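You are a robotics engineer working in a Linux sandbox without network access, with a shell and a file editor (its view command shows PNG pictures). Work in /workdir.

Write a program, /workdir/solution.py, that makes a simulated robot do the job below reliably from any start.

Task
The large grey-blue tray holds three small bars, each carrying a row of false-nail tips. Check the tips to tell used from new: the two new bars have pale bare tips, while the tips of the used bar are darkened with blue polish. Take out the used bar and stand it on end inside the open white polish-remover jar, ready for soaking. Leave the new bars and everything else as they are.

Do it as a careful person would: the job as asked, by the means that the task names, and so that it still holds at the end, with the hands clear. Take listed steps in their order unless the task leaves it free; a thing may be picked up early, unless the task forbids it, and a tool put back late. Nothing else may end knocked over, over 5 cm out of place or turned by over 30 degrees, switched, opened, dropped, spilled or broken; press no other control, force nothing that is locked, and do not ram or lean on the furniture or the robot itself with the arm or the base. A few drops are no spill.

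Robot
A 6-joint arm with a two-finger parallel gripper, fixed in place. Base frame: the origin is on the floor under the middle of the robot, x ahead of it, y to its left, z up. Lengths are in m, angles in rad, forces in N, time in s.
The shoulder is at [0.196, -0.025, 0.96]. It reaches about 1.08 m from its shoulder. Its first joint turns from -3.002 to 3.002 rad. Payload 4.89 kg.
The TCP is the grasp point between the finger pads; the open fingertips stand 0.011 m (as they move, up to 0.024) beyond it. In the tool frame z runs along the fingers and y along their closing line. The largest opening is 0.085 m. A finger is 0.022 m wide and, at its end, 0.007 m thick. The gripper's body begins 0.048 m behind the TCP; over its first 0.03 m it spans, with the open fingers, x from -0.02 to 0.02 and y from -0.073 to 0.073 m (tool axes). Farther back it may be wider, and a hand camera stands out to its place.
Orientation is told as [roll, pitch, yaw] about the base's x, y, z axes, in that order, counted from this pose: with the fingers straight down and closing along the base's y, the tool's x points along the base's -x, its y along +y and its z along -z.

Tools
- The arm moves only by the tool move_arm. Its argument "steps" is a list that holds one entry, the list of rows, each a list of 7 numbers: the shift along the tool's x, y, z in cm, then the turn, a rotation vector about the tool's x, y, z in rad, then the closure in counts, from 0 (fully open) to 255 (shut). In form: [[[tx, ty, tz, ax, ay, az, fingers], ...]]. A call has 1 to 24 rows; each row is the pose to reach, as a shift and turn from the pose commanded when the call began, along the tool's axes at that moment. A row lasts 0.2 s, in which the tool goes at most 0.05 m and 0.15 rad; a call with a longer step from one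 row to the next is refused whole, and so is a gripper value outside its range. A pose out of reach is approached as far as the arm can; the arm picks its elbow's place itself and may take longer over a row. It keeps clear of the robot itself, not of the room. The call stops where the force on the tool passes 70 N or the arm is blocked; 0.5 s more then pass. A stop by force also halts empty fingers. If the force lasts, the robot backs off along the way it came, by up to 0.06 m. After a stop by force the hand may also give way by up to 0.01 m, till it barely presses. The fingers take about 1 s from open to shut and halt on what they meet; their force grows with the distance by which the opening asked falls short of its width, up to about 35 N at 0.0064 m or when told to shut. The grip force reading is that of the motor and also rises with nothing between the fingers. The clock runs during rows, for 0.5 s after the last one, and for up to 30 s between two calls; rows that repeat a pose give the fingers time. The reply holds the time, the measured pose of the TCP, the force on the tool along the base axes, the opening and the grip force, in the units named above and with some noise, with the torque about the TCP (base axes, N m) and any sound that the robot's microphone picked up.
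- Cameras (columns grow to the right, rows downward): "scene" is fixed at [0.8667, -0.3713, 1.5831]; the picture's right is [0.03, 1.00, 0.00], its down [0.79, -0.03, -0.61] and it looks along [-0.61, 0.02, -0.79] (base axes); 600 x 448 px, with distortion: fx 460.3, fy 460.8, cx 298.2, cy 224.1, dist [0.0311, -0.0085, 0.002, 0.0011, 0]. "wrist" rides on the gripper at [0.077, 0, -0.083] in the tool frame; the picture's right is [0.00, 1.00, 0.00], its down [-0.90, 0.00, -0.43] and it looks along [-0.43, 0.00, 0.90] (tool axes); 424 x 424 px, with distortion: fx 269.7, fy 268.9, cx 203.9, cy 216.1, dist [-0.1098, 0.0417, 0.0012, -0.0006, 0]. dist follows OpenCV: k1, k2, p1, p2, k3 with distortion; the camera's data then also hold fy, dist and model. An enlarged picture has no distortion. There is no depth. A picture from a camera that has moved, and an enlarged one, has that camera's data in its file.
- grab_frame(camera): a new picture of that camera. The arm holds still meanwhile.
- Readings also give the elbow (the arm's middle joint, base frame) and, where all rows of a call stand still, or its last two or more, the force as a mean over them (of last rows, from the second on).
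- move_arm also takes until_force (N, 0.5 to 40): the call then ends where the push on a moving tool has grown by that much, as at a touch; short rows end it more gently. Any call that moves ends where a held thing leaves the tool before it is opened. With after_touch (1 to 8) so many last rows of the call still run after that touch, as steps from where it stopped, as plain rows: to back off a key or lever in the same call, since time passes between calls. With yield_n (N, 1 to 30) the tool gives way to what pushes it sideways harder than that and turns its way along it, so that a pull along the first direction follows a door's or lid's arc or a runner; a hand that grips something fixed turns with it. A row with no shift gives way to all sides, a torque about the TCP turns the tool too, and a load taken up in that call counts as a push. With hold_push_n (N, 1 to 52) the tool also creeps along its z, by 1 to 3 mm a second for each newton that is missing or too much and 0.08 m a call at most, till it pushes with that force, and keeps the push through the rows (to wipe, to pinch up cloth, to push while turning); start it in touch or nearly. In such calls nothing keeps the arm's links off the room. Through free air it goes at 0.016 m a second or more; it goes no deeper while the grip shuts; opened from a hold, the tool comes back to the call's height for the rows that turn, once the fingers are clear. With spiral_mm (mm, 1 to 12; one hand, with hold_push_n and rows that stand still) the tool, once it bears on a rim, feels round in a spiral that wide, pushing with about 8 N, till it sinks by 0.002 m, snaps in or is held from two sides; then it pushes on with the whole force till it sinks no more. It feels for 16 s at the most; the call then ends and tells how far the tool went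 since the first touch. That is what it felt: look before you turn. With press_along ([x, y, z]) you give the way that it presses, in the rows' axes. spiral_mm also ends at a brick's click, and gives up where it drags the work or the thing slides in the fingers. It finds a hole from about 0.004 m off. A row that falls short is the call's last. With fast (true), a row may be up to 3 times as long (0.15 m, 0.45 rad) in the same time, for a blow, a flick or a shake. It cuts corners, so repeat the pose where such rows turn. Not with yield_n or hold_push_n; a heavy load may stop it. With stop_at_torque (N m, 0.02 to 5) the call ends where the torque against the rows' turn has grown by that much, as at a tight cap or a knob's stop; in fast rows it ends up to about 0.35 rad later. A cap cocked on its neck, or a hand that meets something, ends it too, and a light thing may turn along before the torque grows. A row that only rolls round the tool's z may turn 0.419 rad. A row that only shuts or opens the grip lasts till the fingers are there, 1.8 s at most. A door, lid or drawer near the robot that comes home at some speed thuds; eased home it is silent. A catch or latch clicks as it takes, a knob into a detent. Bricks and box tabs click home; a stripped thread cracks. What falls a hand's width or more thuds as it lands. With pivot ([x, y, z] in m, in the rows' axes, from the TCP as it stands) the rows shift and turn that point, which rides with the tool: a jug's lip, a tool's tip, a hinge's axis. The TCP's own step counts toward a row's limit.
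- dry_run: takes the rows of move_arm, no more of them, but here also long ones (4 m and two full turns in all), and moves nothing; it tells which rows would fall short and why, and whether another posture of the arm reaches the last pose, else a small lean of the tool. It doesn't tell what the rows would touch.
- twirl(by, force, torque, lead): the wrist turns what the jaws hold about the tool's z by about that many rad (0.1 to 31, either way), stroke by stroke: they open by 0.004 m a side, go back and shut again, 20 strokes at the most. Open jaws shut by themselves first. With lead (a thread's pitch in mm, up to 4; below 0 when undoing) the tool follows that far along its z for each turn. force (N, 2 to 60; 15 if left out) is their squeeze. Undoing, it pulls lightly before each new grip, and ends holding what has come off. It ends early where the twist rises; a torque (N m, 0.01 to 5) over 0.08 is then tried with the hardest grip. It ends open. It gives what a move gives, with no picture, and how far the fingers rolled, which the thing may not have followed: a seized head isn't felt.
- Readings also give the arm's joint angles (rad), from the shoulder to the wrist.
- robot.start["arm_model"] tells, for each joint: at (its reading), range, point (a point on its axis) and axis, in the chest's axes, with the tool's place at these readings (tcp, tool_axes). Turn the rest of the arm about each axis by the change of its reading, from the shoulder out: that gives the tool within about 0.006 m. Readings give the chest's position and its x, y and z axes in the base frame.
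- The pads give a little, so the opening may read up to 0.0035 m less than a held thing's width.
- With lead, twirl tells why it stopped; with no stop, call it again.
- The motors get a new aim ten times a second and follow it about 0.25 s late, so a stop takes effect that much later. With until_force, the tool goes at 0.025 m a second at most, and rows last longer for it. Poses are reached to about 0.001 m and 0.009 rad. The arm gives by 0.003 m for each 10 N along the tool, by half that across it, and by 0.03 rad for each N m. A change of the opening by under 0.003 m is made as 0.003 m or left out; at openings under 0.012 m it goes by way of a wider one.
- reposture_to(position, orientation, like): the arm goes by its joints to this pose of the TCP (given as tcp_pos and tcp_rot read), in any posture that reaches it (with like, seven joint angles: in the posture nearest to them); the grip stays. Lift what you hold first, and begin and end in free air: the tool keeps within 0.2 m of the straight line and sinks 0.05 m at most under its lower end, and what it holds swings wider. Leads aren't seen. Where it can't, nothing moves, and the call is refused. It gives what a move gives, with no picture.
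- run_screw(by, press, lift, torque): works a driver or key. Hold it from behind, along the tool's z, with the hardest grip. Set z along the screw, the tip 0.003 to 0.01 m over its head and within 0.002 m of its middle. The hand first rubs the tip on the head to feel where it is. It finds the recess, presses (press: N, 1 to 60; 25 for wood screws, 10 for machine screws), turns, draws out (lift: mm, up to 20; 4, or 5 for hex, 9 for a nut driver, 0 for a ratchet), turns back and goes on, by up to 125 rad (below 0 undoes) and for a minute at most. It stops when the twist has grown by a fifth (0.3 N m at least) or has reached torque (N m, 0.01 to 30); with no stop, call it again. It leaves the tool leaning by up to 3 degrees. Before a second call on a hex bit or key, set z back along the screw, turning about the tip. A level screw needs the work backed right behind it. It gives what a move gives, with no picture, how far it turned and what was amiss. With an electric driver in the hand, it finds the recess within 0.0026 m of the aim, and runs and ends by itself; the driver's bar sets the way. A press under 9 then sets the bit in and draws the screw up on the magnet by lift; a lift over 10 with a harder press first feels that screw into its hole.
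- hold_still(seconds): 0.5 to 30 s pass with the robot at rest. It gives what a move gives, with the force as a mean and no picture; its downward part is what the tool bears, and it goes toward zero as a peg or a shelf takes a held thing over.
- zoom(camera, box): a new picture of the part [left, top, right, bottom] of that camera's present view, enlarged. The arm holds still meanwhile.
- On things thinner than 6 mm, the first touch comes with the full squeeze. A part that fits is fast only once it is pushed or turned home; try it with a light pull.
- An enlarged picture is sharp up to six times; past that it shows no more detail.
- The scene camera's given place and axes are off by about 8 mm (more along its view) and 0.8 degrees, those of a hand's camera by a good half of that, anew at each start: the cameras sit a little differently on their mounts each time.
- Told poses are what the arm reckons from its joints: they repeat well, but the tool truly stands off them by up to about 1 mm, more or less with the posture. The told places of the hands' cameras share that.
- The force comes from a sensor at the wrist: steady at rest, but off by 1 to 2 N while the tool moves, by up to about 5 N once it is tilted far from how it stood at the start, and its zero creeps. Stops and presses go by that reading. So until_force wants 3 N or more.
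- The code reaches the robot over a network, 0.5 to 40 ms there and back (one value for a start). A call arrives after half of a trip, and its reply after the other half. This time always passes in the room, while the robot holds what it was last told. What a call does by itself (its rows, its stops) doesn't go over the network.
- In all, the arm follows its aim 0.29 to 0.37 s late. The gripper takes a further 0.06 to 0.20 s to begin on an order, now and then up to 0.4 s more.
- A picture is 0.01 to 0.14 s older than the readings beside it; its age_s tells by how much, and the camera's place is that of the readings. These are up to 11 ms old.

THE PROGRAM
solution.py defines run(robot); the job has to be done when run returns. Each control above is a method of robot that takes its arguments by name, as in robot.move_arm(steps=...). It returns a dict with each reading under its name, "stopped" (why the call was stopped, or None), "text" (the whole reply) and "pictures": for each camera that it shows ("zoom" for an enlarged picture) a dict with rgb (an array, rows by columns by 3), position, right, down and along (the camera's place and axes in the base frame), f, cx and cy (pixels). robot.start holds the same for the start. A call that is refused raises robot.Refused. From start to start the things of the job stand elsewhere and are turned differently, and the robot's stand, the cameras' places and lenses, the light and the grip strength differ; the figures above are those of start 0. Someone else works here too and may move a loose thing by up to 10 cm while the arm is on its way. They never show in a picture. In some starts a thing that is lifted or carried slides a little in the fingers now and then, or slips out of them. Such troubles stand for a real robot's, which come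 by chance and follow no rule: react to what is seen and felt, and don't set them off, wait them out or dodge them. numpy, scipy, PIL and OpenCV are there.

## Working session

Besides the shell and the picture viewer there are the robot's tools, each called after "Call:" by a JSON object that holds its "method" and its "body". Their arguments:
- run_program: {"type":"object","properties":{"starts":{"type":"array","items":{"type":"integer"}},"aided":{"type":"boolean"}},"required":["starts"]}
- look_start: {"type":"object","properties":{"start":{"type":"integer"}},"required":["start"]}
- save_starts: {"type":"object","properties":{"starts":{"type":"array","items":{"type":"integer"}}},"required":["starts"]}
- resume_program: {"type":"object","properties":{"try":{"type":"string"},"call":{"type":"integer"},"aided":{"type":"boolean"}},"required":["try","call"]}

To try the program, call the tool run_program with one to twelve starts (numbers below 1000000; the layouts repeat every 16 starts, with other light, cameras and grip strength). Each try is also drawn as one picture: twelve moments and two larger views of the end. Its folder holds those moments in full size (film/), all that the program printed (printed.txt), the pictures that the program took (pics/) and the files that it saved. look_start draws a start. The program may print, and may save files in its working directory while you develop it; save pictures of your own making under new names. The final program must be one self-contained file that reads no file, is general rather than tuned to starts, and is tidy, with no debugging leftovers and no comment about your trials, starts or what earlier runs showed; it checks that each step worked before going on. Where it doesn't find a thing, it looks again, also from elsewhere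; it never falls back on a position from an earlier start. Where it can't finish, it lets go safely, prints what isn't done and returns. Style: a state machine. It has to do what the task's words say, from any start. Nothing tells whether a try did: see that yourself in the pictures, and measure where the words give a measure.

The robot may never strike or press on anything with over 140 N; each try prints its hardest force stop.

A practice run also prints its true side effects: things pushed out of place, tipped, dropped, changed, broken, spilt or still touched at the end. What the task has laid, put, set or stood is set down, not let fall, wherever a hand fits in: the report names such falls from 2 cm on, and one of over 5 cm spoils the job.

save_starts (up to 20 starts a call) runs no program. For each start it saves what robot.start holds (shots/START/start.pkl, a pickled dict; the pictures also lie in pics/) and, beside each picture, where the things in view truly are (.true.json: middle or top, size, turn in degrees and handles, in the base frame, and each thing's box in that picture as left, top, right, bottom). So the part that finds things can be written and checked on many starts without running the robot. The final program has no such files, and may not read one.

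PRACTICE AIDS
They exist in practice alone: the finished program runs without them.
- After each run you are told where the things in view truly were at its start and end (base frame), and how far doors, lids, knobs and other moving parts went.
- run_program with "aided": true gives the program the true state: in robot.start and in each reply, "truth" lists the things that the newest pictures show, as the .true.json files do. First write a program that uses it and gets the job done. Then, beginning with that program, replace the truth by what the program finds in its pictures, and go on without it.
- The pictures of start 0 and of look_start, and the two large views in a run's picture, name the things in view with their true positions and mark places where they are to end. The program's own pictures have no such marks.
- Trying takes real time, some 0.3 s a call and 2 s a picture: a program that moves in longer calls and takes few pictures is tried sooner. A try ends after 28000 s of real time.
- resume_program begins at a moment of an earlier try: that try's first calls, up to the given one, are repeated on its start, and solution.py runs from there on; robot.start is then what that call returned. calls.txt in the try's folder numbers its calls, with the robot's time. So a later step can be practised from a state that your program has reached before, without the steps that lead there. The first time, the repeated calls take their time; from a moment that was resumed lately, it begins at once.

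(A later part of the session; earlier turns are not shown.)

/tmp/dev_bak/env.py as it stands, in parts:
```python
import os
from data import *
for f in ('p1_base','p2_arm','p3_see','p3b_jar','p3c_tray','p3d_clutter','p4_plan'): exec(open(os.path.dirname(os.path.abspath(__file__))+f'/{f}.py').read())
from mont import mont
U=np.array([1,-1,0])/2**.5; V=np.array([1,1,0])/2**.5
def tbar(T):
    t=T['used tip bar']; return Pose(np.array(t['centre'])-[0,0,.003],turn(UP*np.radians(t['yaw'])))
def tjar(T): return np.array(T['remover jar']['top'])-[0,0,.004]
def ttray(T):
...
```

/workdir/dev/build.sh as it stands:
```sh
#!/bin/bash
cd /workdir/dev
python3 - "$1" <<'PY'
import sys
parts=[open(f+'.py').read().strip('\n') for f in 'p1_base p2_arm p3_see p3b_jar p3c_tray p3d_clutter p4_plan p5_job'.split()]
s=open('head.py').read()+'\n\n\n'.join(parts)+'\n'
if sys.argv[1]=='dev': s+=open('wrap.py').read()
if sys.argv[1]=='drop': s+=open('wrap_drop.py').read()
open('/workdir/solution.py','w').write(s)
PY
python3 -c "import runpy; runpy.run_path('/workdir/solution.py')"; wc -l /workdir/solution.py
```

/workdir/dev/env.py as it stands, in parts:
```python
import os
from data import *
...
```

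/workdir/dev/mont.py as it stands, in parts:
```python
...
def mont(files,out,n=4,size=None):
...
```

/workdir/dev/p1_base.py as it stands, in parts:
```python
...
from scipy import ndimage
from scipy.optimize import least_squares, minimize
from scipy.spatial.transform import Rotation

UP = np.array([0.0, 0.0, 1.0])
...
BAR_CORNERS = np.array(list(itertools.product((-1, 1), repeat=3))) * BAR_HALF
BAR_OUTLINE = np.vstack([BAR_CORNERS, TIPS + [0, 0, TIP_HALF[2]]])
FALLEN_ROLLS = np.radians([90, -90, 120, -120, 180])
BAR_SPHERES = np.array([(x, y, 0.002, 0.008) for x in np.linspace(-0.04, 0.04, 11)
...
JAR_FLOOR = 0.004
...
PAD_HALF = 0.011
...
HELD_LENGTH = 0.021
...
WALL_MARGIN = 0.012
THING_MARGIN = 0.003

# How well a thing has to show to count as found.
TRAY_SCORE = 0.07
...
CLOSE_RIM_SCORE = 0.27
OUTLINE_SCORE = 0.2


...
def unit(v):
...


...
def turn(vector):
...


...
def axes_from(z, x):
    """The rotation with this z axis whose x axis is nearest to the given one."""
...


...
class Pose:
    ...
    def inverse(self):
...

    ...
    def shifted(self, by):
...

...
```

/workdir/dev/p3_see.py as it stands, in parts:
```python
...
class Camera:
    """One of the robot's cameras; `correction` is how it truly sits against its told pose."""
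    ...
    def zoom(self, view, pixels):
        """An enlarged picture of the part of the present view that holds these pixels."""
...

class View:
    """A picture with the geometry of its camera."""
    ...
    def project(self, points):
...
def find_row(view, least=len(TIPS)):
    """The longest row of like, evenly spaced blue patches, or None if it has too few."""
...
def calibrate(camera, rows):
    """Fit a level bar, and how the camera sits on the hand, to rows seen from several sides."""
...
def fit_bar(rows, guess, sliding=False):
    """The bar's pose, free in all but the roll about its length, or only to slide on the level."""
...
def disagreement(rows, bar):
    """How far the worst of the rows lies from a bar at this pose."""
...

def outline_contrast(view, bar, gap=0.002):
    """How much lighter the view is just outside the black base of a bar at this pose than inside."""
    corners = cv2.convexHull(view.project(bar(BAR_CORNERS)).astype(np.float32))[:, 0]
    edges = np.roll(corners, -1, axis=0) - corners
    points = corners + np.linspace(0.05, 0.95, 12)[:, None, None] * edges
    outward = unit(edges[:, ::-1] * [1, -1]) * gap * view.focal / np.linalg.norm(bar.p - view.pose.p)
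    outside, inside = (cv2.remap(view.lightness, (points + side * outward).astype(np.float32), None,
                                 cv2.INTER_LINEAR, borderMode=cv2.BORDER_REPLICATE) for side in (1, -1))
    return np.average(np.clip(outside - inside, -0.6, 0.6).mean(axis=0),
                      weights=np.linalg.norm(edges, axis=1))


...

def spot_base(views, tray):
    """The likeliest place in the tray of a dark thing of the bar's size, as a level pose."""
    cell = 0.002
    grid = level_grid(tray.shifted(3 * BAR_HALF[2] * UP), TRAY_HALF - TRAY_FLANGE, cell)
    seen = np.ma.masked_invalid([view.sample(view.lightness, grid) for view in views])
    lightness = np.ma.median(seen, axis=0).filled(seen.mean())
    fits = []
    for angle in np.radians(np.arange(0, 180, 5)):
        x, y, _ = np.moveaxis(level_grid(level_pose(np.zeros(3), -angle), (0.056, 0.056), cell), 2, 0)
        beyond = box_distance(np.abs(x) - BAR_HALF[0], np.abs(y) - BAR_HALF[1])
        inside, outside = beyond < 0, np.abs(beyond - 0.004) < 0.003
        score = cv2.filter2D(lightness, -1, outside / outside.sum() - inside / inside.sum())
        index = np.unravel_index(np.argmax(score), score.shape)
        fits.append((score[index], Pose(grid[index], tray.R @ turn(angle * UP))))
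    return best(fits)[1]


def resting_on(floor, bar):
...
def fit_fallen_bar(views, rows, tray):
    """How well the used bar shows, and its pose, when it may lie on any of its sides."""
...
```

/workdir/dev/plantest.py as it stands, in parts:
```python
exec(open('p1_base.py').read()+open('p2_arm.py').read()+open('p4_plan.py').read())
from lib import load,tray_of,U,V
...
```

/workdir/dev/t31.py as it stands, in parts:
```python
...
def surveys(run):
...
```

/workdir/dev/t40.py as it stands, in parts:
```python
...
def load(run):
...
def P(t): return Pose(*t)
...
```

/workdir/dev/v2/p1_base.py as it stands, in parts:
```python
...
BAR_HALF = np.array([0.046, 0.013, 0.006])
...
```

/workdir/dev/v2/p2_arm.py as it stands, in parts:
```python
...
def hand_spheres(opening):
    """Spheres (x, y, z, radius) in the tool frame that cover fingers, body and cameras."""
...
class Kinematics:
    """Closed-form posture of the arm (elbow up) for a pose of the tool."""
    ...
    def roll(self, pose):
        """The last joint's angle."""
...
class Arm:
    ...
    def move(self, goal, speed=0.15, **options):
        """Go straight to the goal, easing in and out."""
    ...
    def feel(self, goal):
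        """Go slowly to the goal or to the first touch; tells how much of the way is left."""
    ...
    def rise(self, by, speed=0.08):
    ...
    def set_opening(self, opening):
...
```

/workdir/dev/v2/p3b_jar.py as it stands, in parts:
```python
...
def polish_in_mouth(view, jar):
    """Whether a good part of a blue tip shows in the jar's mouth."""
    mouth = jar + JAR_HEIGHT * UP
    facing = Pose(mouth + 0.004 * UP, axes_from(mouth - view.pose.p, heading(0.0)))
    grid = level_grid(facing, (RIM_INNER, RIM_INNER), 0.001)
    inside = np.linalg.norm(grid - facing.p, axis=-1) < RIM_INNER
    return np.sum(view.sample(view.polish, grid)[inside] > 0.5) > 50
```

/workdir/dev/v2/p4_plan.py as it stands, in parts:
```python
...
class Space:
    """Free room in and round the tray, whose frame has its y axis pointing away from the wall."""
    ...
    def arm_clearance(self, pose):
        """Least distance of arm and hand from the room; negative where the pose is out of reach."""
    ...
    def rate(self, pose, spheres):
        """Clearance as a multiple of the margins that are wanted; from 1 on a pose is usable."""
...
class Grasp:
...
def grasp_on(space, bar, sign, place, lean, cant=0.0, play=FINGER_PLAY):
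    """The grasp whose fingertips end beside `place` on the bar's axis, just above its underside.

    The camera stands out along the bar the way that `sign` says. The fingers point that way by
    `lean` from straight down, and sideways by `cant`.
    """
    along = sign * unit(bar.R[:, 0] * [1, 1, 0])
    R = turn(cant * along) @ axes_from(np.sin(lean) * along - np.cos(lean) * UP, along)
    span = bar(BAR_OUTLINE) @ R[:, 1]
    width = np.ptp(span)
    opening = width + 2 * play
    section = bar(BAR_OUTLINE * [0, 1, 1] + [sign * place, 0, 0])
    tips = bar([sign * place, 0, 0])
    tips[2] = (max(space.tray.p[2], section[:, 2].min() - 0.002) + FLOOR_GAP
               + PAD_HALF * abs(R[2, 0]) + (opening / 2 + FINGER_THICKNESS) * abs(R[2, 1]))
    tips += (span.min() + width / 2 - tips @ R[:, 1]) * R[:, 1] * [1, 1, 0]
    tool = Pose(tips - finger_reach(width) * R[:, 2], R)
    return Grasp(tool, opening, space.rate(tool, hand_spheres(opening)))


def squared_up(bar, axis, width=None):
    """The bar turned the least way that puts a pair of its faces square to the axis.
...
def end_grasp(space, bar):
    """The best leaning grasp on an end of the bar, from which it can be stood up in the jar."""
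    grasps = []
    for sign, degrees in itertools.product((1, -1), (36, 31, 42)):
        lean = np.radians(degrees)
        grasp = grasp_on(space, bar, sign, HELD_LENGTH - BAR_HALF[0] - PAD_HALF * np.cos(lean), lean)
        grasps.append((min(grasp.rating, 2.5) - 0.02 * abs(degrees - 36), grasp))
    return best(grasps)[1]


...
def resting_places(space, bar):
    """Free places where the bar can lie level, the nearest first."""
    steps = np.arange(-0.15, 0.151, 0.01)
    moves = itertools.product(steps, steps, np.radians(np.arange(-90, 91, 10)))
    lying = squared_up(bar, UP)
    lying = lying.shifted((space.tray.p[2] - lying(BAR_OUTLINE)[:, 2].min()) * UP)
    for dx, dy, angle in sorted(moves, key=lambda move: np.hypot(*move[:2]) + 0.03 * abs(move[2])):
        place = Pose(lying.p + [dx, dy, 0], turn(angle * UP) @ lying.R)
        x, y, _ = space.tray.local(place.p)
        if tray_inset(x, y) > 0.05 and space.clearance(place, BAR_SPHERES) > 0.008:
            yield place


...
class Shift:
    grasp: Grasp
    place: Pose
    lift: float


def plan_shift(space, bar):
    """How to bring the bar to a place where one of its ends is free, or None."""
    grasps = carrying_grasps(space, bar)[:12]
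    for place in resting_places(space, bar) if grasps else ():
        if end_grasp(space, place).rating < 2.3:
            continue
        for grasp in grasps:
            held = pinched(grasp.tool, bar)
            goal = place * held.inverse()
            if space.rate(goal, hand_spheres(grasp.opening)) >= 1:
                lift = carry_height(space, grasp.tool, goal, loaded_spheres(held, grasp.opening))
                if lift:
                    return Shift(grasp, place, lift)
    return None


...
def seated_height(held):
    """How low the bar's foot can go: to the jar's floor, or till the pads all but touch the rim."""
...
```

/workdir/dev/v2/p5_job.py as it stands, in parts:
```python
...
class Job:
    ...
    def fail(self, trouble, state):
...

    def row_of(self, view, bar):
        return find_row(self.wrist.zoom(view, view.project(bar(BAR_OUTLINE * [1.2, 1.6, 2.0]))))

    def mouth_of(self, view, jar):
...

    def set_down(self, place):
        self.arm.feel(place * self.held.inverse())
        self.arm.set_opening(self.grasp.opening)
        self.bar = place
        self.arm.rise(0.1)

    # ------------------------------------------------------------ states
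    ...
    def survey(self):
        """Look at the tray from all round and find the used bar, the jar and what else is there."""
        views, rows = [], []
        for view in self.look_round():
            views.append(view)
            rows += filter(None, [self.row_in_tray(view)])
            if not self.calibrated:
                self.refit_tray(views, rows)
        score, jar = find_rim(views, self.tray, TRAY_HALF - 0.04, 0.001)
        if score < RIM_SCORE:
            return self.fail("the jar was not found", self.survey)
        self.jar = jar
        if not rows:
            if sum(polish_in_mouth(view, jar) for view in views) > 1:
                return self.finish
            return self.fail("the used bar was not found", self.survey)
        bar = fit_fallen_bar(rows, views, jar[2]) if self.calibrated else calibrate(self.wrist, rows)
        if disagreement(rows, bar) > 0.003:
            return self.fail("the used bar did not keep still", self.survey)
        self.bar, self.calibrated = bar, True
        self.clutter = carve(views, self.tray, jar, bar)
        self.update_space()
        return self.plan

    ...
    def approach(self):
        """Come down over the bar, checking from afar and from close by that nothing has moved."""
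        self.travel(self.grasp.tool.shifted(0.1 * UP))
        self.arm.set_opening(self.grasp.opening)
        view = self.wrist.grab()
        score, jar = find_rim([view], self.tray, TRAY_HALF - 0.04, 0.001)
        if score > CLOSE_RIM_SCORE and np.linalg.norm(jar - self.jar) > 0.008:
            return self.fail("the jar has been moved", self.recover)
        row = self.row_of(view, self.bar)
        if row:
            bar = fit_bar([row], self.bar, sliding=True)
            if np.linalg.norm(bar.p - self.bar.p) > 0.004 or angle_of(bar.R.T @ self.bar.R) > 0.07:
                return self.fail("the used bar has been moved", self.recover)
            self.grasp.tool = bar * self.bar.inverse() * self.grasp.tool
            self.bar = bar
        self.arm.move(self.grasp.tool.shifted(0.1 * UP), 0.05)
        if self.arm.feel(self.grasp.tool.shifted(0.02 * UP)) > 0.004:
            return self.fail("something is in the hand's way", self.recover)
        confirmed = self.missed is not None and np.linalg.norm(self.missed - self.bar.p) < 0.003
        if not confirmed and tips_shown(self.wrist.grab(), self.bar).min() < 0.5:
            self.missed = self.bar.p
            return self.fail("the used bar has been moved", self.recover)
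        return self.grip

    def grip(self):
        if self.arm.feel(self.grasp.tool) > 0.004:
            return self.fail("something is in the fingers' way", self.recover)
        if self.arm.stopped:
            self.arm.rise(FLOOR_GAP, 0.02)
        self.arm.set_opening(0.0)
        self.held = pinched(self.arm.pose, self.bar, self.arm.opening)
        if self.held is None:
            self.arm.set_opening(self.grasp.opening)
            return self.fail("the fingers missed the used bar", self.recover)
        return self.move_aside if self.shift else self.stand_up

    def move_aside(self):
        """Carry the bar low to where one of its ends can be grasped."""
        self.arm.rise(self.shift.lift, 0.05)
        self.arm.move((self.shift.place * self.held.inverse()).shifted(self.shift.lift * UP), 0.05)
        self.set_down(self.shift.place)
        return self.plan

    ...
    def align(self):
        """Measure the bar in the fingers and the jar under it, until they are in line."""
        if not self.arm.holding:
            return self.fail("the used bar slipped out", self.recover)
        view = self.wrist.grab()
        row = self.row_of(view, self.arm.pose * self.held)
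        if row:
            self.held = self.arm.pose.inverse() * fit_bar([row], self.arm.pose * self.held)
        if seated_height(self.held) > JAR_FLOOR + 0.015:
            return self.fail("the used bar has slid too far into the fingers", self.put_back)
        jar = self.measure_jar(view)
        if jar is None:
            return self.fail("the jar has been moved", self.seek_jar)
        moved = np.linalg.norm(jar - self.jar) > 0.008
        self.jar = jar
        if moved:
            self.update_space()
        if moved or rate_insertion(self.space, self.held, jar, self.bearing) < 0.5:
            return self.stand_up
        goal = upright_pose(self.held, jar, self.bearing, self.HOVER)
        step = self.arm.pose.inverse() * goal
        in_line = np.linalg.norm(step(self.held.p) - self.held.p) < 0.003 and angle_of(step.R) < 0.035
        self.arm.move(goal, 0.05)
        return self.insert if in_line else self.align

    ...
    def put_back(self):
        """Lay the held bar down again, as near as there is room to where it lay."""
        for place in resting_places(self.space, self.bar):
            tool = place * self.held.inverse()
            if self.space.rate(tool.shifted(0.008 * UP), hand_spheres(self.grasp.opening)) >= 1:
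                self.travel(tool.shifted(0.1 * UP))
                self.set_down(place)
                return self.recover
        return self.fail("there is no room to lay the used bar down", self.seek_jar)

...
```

```bash
cd /workdir/dev
python3 - <<'PY'
s=open('p3_see.py').read()
a=s.index('def outline_contrast'); b=s.index('def spot_base')
s=s[:a]+'''def base_outline(view, bar):
    """Corners of the black base's outline in the view, and the outward normal of each side."""
    corners = cv2.convexHull(view.project(bar(BAR_CORNERS)).astype(np.float32))[:, 0]
    return corners, unit((np.roll(corners, -1, axis=0) - corners)[:, ::-1] * [1, -1])


def across_outline(view, bar, offsets):
    """Pixels on lines that cross the base's outline outwards, and how light the view is there."""
    corners, normals = base_outline(view, bar)
    scale = view.focal[0] / np.linalg.norm(bar.p - view.pose.p)
    pixels = np.array([point + np.outer(scale * offsets, normal)
                       for start, end, normal in zip(corners, np.roll(corners, -1, axis=0), normals)
                       for count in [int(np.linalg.norm(end - start) / (0.003 * scale))]
                       for point in np.linspace(start, end, count + 2)[1:-1]], np.float32)
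    return pixels, cv2.remap(view.lightness, pixels, None, cv2.INTER_LINEAR,
                             borderMode=cv2.BORDER_REPLICATE)


def outline_contrast(view, bar):
    """How much lighter the view is just outside the base of a bar at this pose than just inside."""
    _, lightness = across_outline(view, bar, np.array([-0.002, 0.002]))
    return np.clip(np.diff(lightness), -0.6, 0.6).mean()


def fit_outline(views, guess, axis):
    """The bar's pose by the outline of its base, free to slide and turn square to the axis."""
    plane = axes_from(axis, guess.R[:, 0])

    def pose(x):
        return Pose(guess.p + plane[:, :2] @ x[:2], turn(axis * x[2] / BAR_HALF[0]) @ guess.R)

    def edge_pixels(view, bar, reach):
        pixels, lightness = across_outline(view, bar, np.linspace(-reach, reach, 41))
        steps = np.gradient(np.exp(lightness), axis=1) * np.exp(-lightness / 2)
        return pixels[np.arange(len(pixels)), steps.argmax(axis=1)][np.ptp(lightness, axis=1) > 0.3]

    def residuals(x, edges):
        offs = [x / 0.004]
        for view, pixels in zip(views, edges):
            corners, normals = base_outline(view, pose(x))
            offs.append(np.sum((pixels[:, None] - corners) * normals, axis=2).max(axis=1, initial=-99))
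        return np.concatenate(offs)

    x = np.zeros(3)
    for reach in (0.012, 0.006, 0.003):
        edges = [edge_pixels(view, pose(x), reach) for view in views]
        x = least_squares(residuals, x + 1, args=(edges,), diff_step=1e-5, loss="soft_l1").x if 0 else \\
            least_squares(lambda d: residuals(x + 0.001 * (d - 1), edges), np.ones(3), diff_step=0.02, loss="cauchy").x * 0.001 - 0.001 + x
    return pose(x)


'''+s[b:]
open('p3_see.py','w').write(s)
PY
time python3 t43.py $(cd ../runs; ls -d 019_* 020_start242)
```

```text
start214 True ref 0.56 0.51 [-0.3 -1. ] -4.7 | 0.51 [-0.3 -1. ] -4.9 | 0.51 [-0.3 -1. ] -4.8
start215 True ref 0.57 0.50 [-0.  -0.9] -4.4 | 0.50 [-0.  -0.8] -4.4 | 0.50 [-0.  -0.8] -4.5
start216 True ref 0.58 0.49 [-0.2 -1.5] -4.3 | 0.49 [-0.2 -1.5] -4.3 | 0.50 [-0.2 -1.4] -4.4
start217 True ref 0.55 0.49 [-0.8 -2.4] -5.6 | 0.49 [-0.8 -2.5] -5.6 | 0.49 [-0.8 -2.5] -5.6
start218 True ref 0.52 0.49 [-5.6 -3.2] -4.1 | 0.49 [-5.6 -3.3] -4.1 | 0.42 [-0.1 -1.5] -5.1
start219 True ref 0.58 0.54 [-4.  -9.2] -2.1 | 0.54 [-3.9 -9. ] -1.9 | 0.47 [ 0.3 -1. ] -4.1
start220 True ref 0.56 0.39 [ 0.  -1.1] -5.7 | 0.51 [ -4.7 -10. ] -3.6 | 0.39 [ 0.1 -1. ] -5.8
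start221 True ref 0.57 0.52 [ 0.1 -0.4] -5.0 | 0.52 [ 0.1 -0.5] -4.9 | 0.52 [ 0.1 -0.5] -4.9
start222 True ref 0.57 0.49 [ 0.1 -0.5] -6.1 | 0.49 [ 0.1 -0.4] -6.2 | 0.49 [ 0.1 -0.4] -6.2
start223 True ref 0.56 0.46 [-0.4 -1.3] -5.2 | 0.46 [-0.4 -1.4] -5.0 | 0.46 [-0.4 -1.3] -5.2
start229 True ref 0.57 0.49 [ 0.3 -0.2] -5.0 | 0.50 [ 0.2 -0.4] -4.5 | 0.49 [ 0.4 -0.2] -5.0
start245 True ref 0.58 0.53 [-0.2 -0.8] -5.2 | 0.53 [-0.2 -0.7] -5.0 | 0.53 [-0.2 -0.8] -5.0
start242 False ref 0.12 0.20 [29.  0.] 0.0 | 0.23 [45.6  0. ] 0.0 | 0.12 [ 1.4 -0. ] 0.0
real	0m1.542s
user	0m1.559s
sys	0m0.124s
```

```bash
cd /workdir/dev
cat > t44.py <<'EOF'
from t31 import *
ims=[]
for run in sys.argv[1:]:
    L=pickle.load(open(f'/workdir/runs/{run}/log.pkl','rb')); S=pickle.load(open(f'/workdir/runs/{run}/snaps.pkl','rb'))
    cam=Camera(None,'w'); cam.correction=Pose(*S[-1][2])
    k=[i for i,e in enumerate(L) if e[0]=='align']
    e=L[k[0]+1]; z=View(pic(e[1]),cam); tool=Pose(*e[2][:2])
    held=Pose(*[s for s in S if s[0]=='align'][0][1]['held']); ref=tool*held
    b=fit_outline([z],ref,tool.R[:,1]); im=np.ascontiguousarray((255*(z.rgb/255)**.7).astype(np.uint8)[...,::-1])
    for p,c in((ref,(0,255,0)),(b,(0,0,255))): cv2.polylines(im,[np.round(base_outline(z,p)[0]).astype(np.int32)],True,c,1)
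    ims.append(im); print(im.shape)
mont(ims,'/tmp/a.png',4,600)
EOF
python3 t44.py 019_start214 019_start218 019_start220 020_start242
```

```text
(424, 424, 3)
(424, 424, 3)
(424, 424, 3)
(424, 424, 3)
```

View /tmp/a.png

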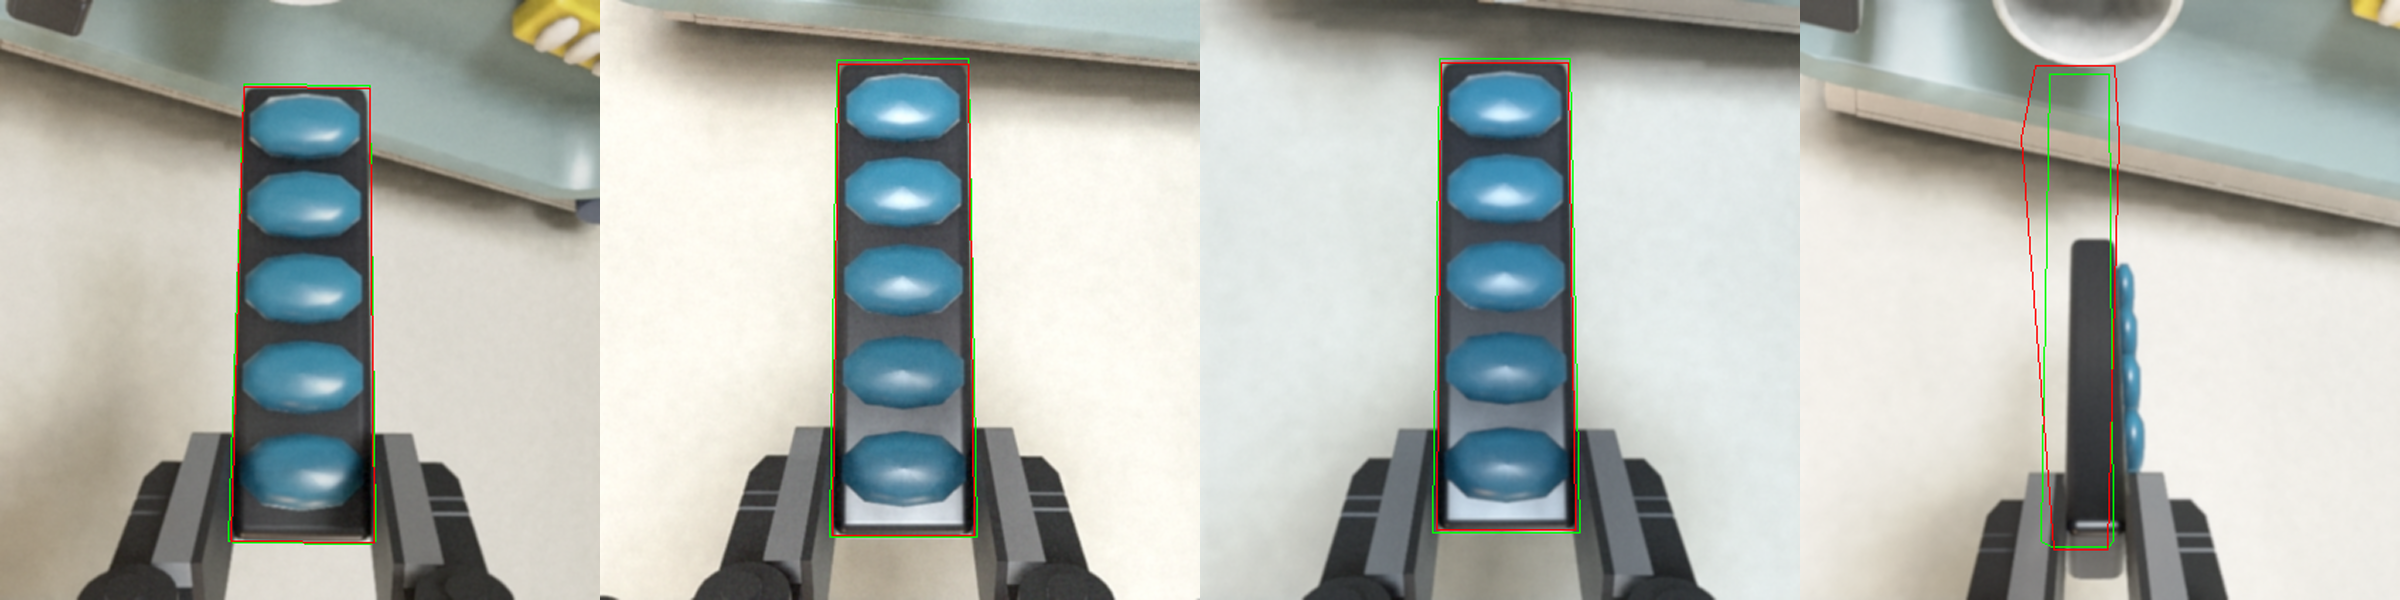

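```bash
cd /workdir/dev
python3 - <<'PY'
s=open('p3_see.py').read()
a=s.index('def fit_outline'); b=s.index('def spot_base')
s=s[:a]+'''def edge_pixels(view, bar, reach):
    """The steepest steps from dark to light within this reach of the base's outline."""
    pixels, lightness = across_outline(view, bar, np.linspace(-reach, reach, 41))
    steepest = np.gradient(np.exp(lightness / 2), axis=1).argmax(axis=1)
    return pixels[np.arange(len(pixels)), steepest][np.ptp(lightness, axis=1) > 0.3]


def fit_outline(views, guess, axis):
    """The bar's pose by the outline of its base, free to slide and turn square to the axis."""
    plane = axes_from(axis, guess.R[:, 0])

    def pose(x):
        return Pose(guess.p + plane[:, :2] @ x[:2], turn(axis * x[2] / BAR_HALF[0]) @ guess.R)

    def residuals(x, edges):
        offs = [x / 0.004]
        for view, pixels in zip(views, edges):
            corners, normals = base_outline(view, pose(x))
            offs.append(np.sum((pixels[:, None] - corners) * normals, axis=2).max(axis=1))
        return np.concatenate(offs)

    x = np.zeros(3)
    for reach in (0.012, 0.008, 0.005, 0.003):
        edges = [edge_pixels(view, pose(x), reach) for view in views]
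        x = least_squares(residuals, x, args=(edges,), x_scale=0.001, loss="soft_l1").x
    return pose(x)


'''+s[b:]
s=s.replace('''    corners = cv2.convexHull(view.project(bar(BAR_CORNERS)).astype(np.float32))[:, 0]
''','''    pixels = view.project(bar(BEVELLED_BASE))
    corners = pixels[ConvexHull(pixels).vertices]
''')
open('p3_see.py','w').write(s)
s=open('p1_base.py').read()
s=s.replace('''FALLEN_ROLLS''','''BEVELLED_BASE = np.vstack([BAR_CORNERS - 0.0015 * np.sign(BAR_CORNERS) * face for face in 1 - np.eye(3)])
FALLEN_ROLLS''').replace('from scipy.spatial.transform','from scipy.spatial import ConvexHull\nfrom scipy.spatial.transform').replace('least_squares, minimize','least_squares')
open('p1_base.py','w').write(s)
PY
time python3 t43.py $(cd ../runs; ls -d 019_* 020_start242); python3 t42.py $(cd ../runs; ls -d 020_* 016_start112) | grep -v "true 0"
```

```text
start214 True ref 0.53 0.52 [-0.2  0.5] -2.6 | 0.52 [-0.2  0.5] -2.7 | 0.52 [-0.2  0.4] -2.5
start215 True ref 0.52 0.52 [-0.1  0.3] -1.9 | 0.51 [-0.   0.5] -2.2 | 0.51 [-0.   0.4] -2.2
start216 True ref 0.54 0.47 [-6.  12.5] -1.7 | 0.50 [-0.1 -0. ] -2.3 | 0.51 [-0.1  0. ] -2.4
start217 True ref 0.51 0.47 [-0.7 -1. ] -3.2 | 0.47 [-0.6 -0.9] -3.5 | 0.47 [-0.6 -0.9] -3.2
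start218 True ref 0.50 0.45 [0.1 7.3] -1.9 | 0.44 [0.1 7.3] -2.0 | 0.44 [0.1 7.3] -1.9
start219 True ref 0.54 0.57 [-4.3 -8.4] 2.0 | 0.57 [-4.2 -8.3] 1.7 | 0.57 [-4.3 -8.4] 1.7
start220 True ref 0.51 0.46 [-6.3  9.8] -2.7 | 0.46 [-6.  10.2] -3.1 | 0.55 [-5.  -9.3] 0.9
start221 True ref 0.54 0.53 [0.1 0.6] -2.2 | 0.53 [0.1 0.6] -2.2 | 0.53 [0.1 0.7] -2.5
start222 True ref 0.53 0.49 [0.1 0.6] -3.5 | 0.50 [0.1 0.7] -3.6 | 0.50 [0.1 0.7] -3.6
start223 True ref 0.50 0.47 [-0.3  0.1] -3.0 | 0.47 [-0.3 -0. ] -2.9 | 0.47 [-0.3  0.1] -3.3
start229 True ref 0.53 0.49 [0.1 0.7] -2.0 | 0.50 [0.  0.7] -1.9 | 0.49 [0.1 0.8] -2.0
start245 True ref 0.53 0.51 [-0.1  0.7] -2.8 | 0.51 [-0.1  0.8] -2.7 | 0.52 [-0.2  0.6] -2.4
start242 False ref 0.10 0.21 [0.5 0. ] 0.0 | 0.13 [-4.1  0. ] 0.0 | 0.17 [32.7 -0. ] -0.0
start112 true 121 | norows 0.30 tilt 120 err [ 0.8  0.7 -0.7] yawerr 0 0.6s | rows 2 0.30 tilt 120 err [ 0.8  0.7 -0.7] yawerr 0 dis 6.0
start112 true 90 | norows 0.46 tilt 90 err [ 1.   0.8 -0.4] yawerr 0 0.7s | rows 2 0.46 tilt 90 err [ 1.   0.9 -0.4] yawerr 0 dis 3.0
start112 true 90 | norows 0.46 tilt 90 err [ 0.9  0.2 -0.4] yawerr 0 0.6s | rows 2 0.46 tilt 90 err [ 0.9  0.2 -0.4] yawerr 0 dis 2.8
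start232 true 180 | norows 0.38 tilt 180 err [-0.   1.3 -2.8] yawerr 1 0.6s
start234 true 121 | norows 0.47 tilt 120 err [-0.2 -0.  -1.1] yawerr -0 0.7s | rows 2 0.47 tilt 120 err [-0.2 -0.  -1.1] yawerr -0 dis 2.6
start234 true 90 | norows 0.41 tilt 90 err [-1.5  1.  -0.8] yawerr 0 0.5s | rows 3 0.41 tilt 90 err [-1.5  1.  -0.8] yawerr 0 dis 4.6
start234 true 90 | norows 0.41 tilt 90 err [-1.7  1.4 -0.8] yawerr 1 0.6s | rows 3 0.41 tilt 90 err [-1.7  1.5 -0.8] yawerr 1 dis 4.4
start239 true 180 | norows 0.26 tilt 180 err [ 1.3  1.  -1.8] yawerr 1 0.6s
start240 true 90 | norows 0.32 tilt 90 err [ 0.6  0.2 -1.4] yawerr 0 0.7s | rows 1 0.32 tilt 90 err [ 0.6  0.2 -1.4] yawerr 0 dis 1.4
start240 true 90 | norows 0.32 tilt 90 err [ 0.5  0.  -1.4] yawerr -1 0.5s | rows 1 0.32 tilt 90 err [ 0.5  0.1 -1.4] yawerr -1 dis 1.0
start240 true 90 | norows 0.35 tilt 90 err [ 0.7  0.2 -1.4] yawerr -0 0.5s | rows 1 0.34 tilt 90 err [ 0.6  0.2 -1.4] yawerr -0 dis 1.0
start240 true 90 | norows 0.35 tilt 90 err [ 0.3 -0.2 -1.4] yawerr 0 0.5s | rows 1 0.35 tilt 90 err [ 0.4 -0.2 -1.4] yawerr 0 dis 1.2
start241 true 180 | norows 0.31 tilt 180 err [ 0.4 -0.2 -0.5] yawerr -1 0.6s
start242 true 90 | norows 0.37 tilt 90 err [-0.7  1.  -0.5] yawerr -0 0.7s | rows 1 0.37 tilt 90 err [-0.6  1.  -0.5] yawerr -0 dis 2.3
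real	0m1.966s
user	0m2.036s
sys	0m0.076s
```

```bash
cd /workdir/dev
python3 - <<'PY'
s=open('p3_see.py').read()
s=s.replace('''    steepest = np.gradient(np.exp(lightness / 2), axis=1).argmax(axis=1)
''','''    steepest = np.argmax(np.gradient(np.exp(lightness / 2), axis=1) * np.hanning(41), axis=1)
''')
open('p3_see.py','w').write(s)
PY
python3 t43.py $(cd ../runs; ls -d 019_* 020_start242) ; python3 t42.py $(cd ../runs; ls -d 020_* 016_start112) | awk '$3!=0{print} $3==0{if($6>m)m=$6; if($14!="0"&&0)print} END{print "max false",m}' | cut -c1-150
```

```text
start214 True ref 0.53 0.51 [-0.2  0.6] -3.9 | 0.51 [-0.2  0.6] -3.8 | 0.52 [-0.2  0.6] -3.6
start215 True ref 0.52 0.44 [  9.9 -14.3] 17.8 | 0.50 [0.1 0.7] -2.9 | 0.51 [0.1 0.7] -2.8
start216 True ref 0.54 0.49 [-0.1  0.1] -3.0 | 0.50 [-0.1  0. ] -2.8 | 0.49 [-0.1  0.1] -3.1
start217 True ref 0.51 0.47 [-0.5 -0.6] -4.0 | 0.47 [-0.5 -0.7] -3.9 | 0.46 [-0.7 -0.9] -4.0
start218 True ref 0.50 0.51 [-5.8 -1.9] -2.7 | 0.41 [0.3 7.8] -3.1 | 0.42 [0.3 7.8] -2.9
start219 True ref 0.54 0.54 [-4.3 -7.9] -0.5 | 0.54 [-4.3 -8. ] -0.8 | 0.54 [-4.3 -7.9] -0.6
start220 True ref 0.51 0.52 [-4.9 -8.7] -2.0 | 0.39 [0.1 0.5] -4.1 | 0.38 [0.1 0.1] -3.8
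start221 True ref 0.54 0.52 [0.2 1. ] -3.3 | 0.52 [0.2 1. ] -3.3 | 0.52 [0.2 1. ] -3.5
start222 True ref 0.53 0.49 [0.2 1. ] -4.5 | 0.49 [0.2 1. ] -4.5 | 0.49 [0.2 1.1] -4.6
start223 True ref 0.50 0.58 [  5.6 -19.6] 10.8 | 0.45 [-0.3  0.3] -4.2 | 0.40 [-6.7 13.1] -4.8
start229 True ref 0.53 0.48 [0.3 0.9] -3.0 | 0.48 [0.3 1.1] -3.0 | 0.48 [0.3 1.1] -3.0
start245 True ref 0.53 0.50 [-0.1  0.9] -3.8 | 0.45 [ 1.8 17.6] -2.4 | 0.50 [-0.1  1. ] -3.9
start242 False ref 0.10 0.20 [32.6 -0. ] -0.0 | 0.20 [26.9 -0. ] -0.0 | 0.20 [27. -0.] 0.0
start112 true 121 | norows 0.31 tilt 120 err [ 0.7  0.6 -0.7] yawerr 0 0.5s | rows 2 0.17 tilt 180 err [ 5.3  2.6 -4.4] yawerr 5 dis 11.4
start112 true 90 | norows 0.46 tilt 90 err [ 1.   0.8 -0.4] yawerr 0 0.5s | rows 2 0.45 tilt 90 err [ 1.5  0.9 -0.4] yawerr 0 dis 3.2
start112 true 90 | norows 0.45 tilt 90 err [ 1.1  0.3 -0.4] yawerr 0 0.5s | rows 2 0.45 tilt 90 err [ 1.2  0.4 -0.4] yawerr 0 dis 3.0
start232 true 180 | norows 0.38 tilt 180 err [ 0.   1.1 -2.8] yawerr 0 0.5s
start234 true 121 | norows 0.39 tilt 120 err [ 3.6  4.2 -1.1] yawerr -0 0.5s | rows 2 0.46 tilt 120 err [-0.1  0.3 -1.1] yawerr -0 dis 2.8
start234 true 90 | norows 0.41 tilt 90 err [-1.4  1.1 -0.8] yawerr 1 0.5s | rows 3 0.41 tilt 90 err [-1.5  1.3 -0.8] yawerr 1 dis 4.8
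start234 true 90 | norows 0.41 tilt 90 err [-1.7  1.4 -0.8] yawerr 1 0.6s | rows 3 0.41 tilt 90 err [-1.8  1.8 -0.8] yawerr 1 dis 4.6
start239 true 180 | norows 0.26 tilt 180 err [ 1.4  1.1 -1.8] yawerr 1 0.5s
start240 true 90 | norows 0.32 tilt 90 err [ 0.6  0.1 -1.4] yawerr -0 0.5s | rows 1 0.33 tilt 90 err [ 0.5 -0.3 -1.4] yawerr -0 dis 2.0
start240 true 90 | norows 0.31 tilt 90 err [ 0.5 -0.2 -1.4] yawerr -1 0.5s | rows 1 0.30 tilt 90 err [ 0.4 -0.9 -1.4] yawerr -2 dis 2.0
start240 true 90 | norows 0.35 tilt 90 err [ 0.7  0.3 -1.4] yawerr -0 0.4s | rows 1 0.34 tilt 90 err [ 0.6 -0.4 -1.4] yawerr -1 dis 1.7
start240 true 90 | norows 0.35 tilt 90 err [ 0.4 -0.3 -1.4] yawerr 0 0.4s | rows 1 0.34 tilt 90 err [ 0.4 -0.7 -1.4] yawerr -0 dis 1.7
start241 true 180 | norows 0.30 tilt 180 err [ 0.4 -0.3 -0.5] yawerr -1 0.5s
start242 true 90 | norows 0.23 tilt 120 err [-8.9 -7.7 -0.8] yawerr 0 0.5s | rows 1 0.37 tilt 90 err [-0.5  1.  -0.5] yawerr -0 dis 2.2
max false 0.13
```

```bash
cd /workdir/dev
python3 - <<'PY'
def sub(f,a,b):
    s=open(f).read(); assert s.count(a)==1,(f,a,s.count(a)); open(f,'w').write(s.replace(a,b))
sub('p3_see.py','np.argmax(np.gradient(np.exp(lightness / 2), axis=1) * np.hanning(41), axis=1)','np.gradient(np.exp(lightness / 2), axis=1).argmax(axis=1)')
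sub('p1_base.py','OUTLINE_SCORE = 0.2\n','BAR_SCORE = 0.18\nCLOSE_OUTLINE_SCORE = 0.35\n')
sub('p1_base.py','THING_MARGIN = 0.003\n','THING_MARGIN = 0.003\nHEADROOM = 0.12\n')
sub('p3b_jar.py','> 0.5) > 50','> 0.5) > 30')
# planning
sub('p4_plan.py','''    return Grasp(tool, opening, space.rate(tool, hand_spheres(opening)))
''','''    rating = space.rate(tool, hand_spheres(opening))
    if rating >= 1:
        rating = min(rating, space.arm_clearance(tool.shifted(HEADROOM * UP)) / WALL_MARGIN)
    return Grasp(tool, opening, rating)
''')
sub('p4_plan.py','''    grasps = []
    for sign, degrees in itertools.product((1, -1), (36, 31, 42)):
        lean = np.radians(degrees)
        grasp = grasp_on(space, bar, sign, HELD_LENGTH - BAR_HALF[0] - PAD_HALF * np.cos(lean), lean)
''','''    length = HELD_LENGTH + 0.004 * abs(bar.R[2, 1])  # on its side, a pad must cover the first tip
    grasps = []
    for sign, degrees in itertools.product((1, -1), (36, 31, 42)):
        lean = np.radians(degrees)
        grasp = grasp_on(space, bar, sign, length - BAR_HALF[0] - PAD_HALF * np.cos(lean), lean)
''')
sub('p4_plan.py','''    lying = squared_up(bar, UP)
    lying = lying.shifted((space.tray.p[2] - lying(BAR_OUTLINE)[:, 2].min()) * UP)
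''','''    lying = resting_on(space.tray.p[2], squared_up(bar, UP))
''')
sub('p4_plan.py','''    grasp: Grasp
    place: Pose
''','''    grasp: Grasp
    goal: Pose
''')
sub('p4_plan.py','Shift(grasp, place, lift)','Shift(grasp, goal, lift)')
# job
f='p5_job.py'
sub(f,'''    def row_of(self, view, bar):
        return find_row(self.wrist.zoom(view, view.project(bar(BAR_OUTLINE * [1.2, 1.6, 2.0]))))
''','''    def close_up(self, view, bar):
        return self.wrist.zoom(view, view.project(bar(BAR_OUTLINE * [1.2, 1.6, 2.0])))
''')
sub(f,'''    def set_down(self, place):
        self.arm.feel(place * self.held.inverse())
        self.arm.set_opening(self.grasp.opening)
        self.bar = place
        self.arm.rise(0.1)
''','''    def measure_held(self, view):
        """The bar's pose in the tool's frame, by its tips or else by its outline; or None."""
        tool = self.arm.pose
        close = self.close_up(view, tool * self.held)
        row = find_row(close)
        if row:
            return tool.inverse() * fit_bar([row], tool * self.held)
        bar = fit_outline([close], tool * self.held, tool.R[:, 1])
        return tool.inverse() * bar if outline_contrast(close, bar) > CLOSE_OUTLINE_SCORE else None

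    def set_down(self, tool):
        self.arm.feel(tool)
        self.bar = tool * self.held
        self.arm.set_opening(self.grasp.opening)
        self.arm.rise(0.1)
''')
sub(f,'''        if not rows:
            if sum(polish_in_mouth(view, jar) for view in views) > 1:
                return self.finish
            return self.fail("the used bar was not found", self.survey)
        bar = fit_fallen_bar(rows, views, jar[2]) if self.calibrated else calibrate(self.wrist, rows)
        if disagreement(rows, bar) > 0.003:
            return self.fail("the used bar did not keep still", self.survey)
''','''        if not rows and sum(polish_in_mouth(view, jar) for view in views) > len(views) / 2:
            return self.finish
        if self.calibrated:
            score, bar = fit_fallen_bar(views, rows, self.tray)
            found = score > BAR_SCORE
        else:
            bar = calibrate(self.wrist, rows) if rows else None
            found = len(rows) > 1 and disagreement(rows, bar) < 0.003
        if not found:
            return self.fail("the used bar was not found", self.survey)
''')
sub(f,'''        row = self.row_of(view, self.bar)
        if row:
''','''        row = find_row(self.close_up(view, self.bar))
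        if row:
''')
sub(f,'''            return self.fail("the fingers missed the used bar", self.recover)
''','''            return self.fail("the fingers missed the used bar", self.recover)
        self.bar = self.arm.pose * self.held
''')
sub(f,'''        self.arm.move((self.shift.place * self.held.inverse()).shifted(self.shift.lift * UP), 0.05)
        self.set_down(self.shift.place)
''','''        self.arm.move(self.shift.goal.shifted(self.shift.lift * UP), 0.05)
        self.set_down(self.shift.goal)
''')
sub(f,'''        row = self.row_of(view, self.arm.pose * self.held)
        if row:
            self.held = self.arm.pose.inverse() * fit_bar([row], self.arm.pose * self.held)
        if seated_height(self.held) > JAR_FLOOR + 0.015:
            return self.fail("the used bar has slid too far into the fingers", self.put_back)
''','''        held = self.measure_held(view)
        self.held = held or self.held
        if not held or seated_height(held) > JAR_FLOOR + 0.015:
            return self.fail("the used bar has slid too far in the fingers", self.put_back)
''')
sub(f,'''                self.set_down(place)
''','''                self.set_down(tool)
''')
PY
grep -n "len(rows)\|rows " p5_job.py | head -20
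cat > t45.py <<'EOF'
from t31 import *
import glob,collections
C=collections.Counter()
for r in sorted(glob.glob('../runs/01[789]_*')+glob.glob('../runs/020_*')):
    run=r.split('/')[-1]; S=pickle.load(open(r+'/snaps.pkl','rb'))
    for i,(tray,views,zs,T) in enumerate(surveys(run)):
        if i==0: C[len(list(filter(None,map(find_row,zs))))]+=1
print('rows in first survey',C)
EOF
python3 t45.py
```

```text
81:        floor = calibrate(self.wrist, rows).p[2] - BAR_HALF[2] if rows else self.tray.p[2]
155:        views, rows = [], []
158:            rows += filter(None, [self.row_in_tray(view)])
165:        if not rows and sum(polish_in_mouth(view, jar) for view in views) > len(views) / 2:
171:            bar = calibrate(self.wrist, rows) if rows else None
172:            found = len(rows) > 1 and disagreement(rows, bar) < 0.003
rows in first survey Counter({6: 18, 5: 17, 4: 5})
```

```bash
cd /workdir/dev; sed -i 's|for view in views) > len(views) / 2:|for view in views) > 1:|' p5_job.py
cat > t46.py <<'EOF'
from t40 import *
import glob
n=0
for r in sorted(glob.glob('../runs/01[789]_*')):
    run=r.split('/')[-1]; L,S=load(run); K=Kinematics(L[0][1])
    for i,(name,d,_) in enumerate(S):
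        if name!='plan': continue
        sp=Space(P(d['tray']),K,d['jar'],d['clutter']); bar=P(d['bar'])
        HEADROOM=0.; globals()['HEADROOM']=0.
        import env; env.HEADROOM=0.; a=end_grasp(sp,bar).rating
        env.HEADROOM=.12; b=end_grasp(sp,bar).rating; n+=1
        if (a>=1)!=(b>=1) or (b<1 and not plan_shift(sp,bar)): print(run,i,a,b)
print(n)
EOF
python3 t46.py; timeout 500 python3 t30.py 15 0.5; ./build.sh drop
```

```text
61
Counter({'shift': 151, 'end': 88, 'nograsp': 1}) max time 1.8
5 nograsp -76.0 19.0 96 [-123.    3.] 1.8 6.1
1419 /workdir/solution.py
```

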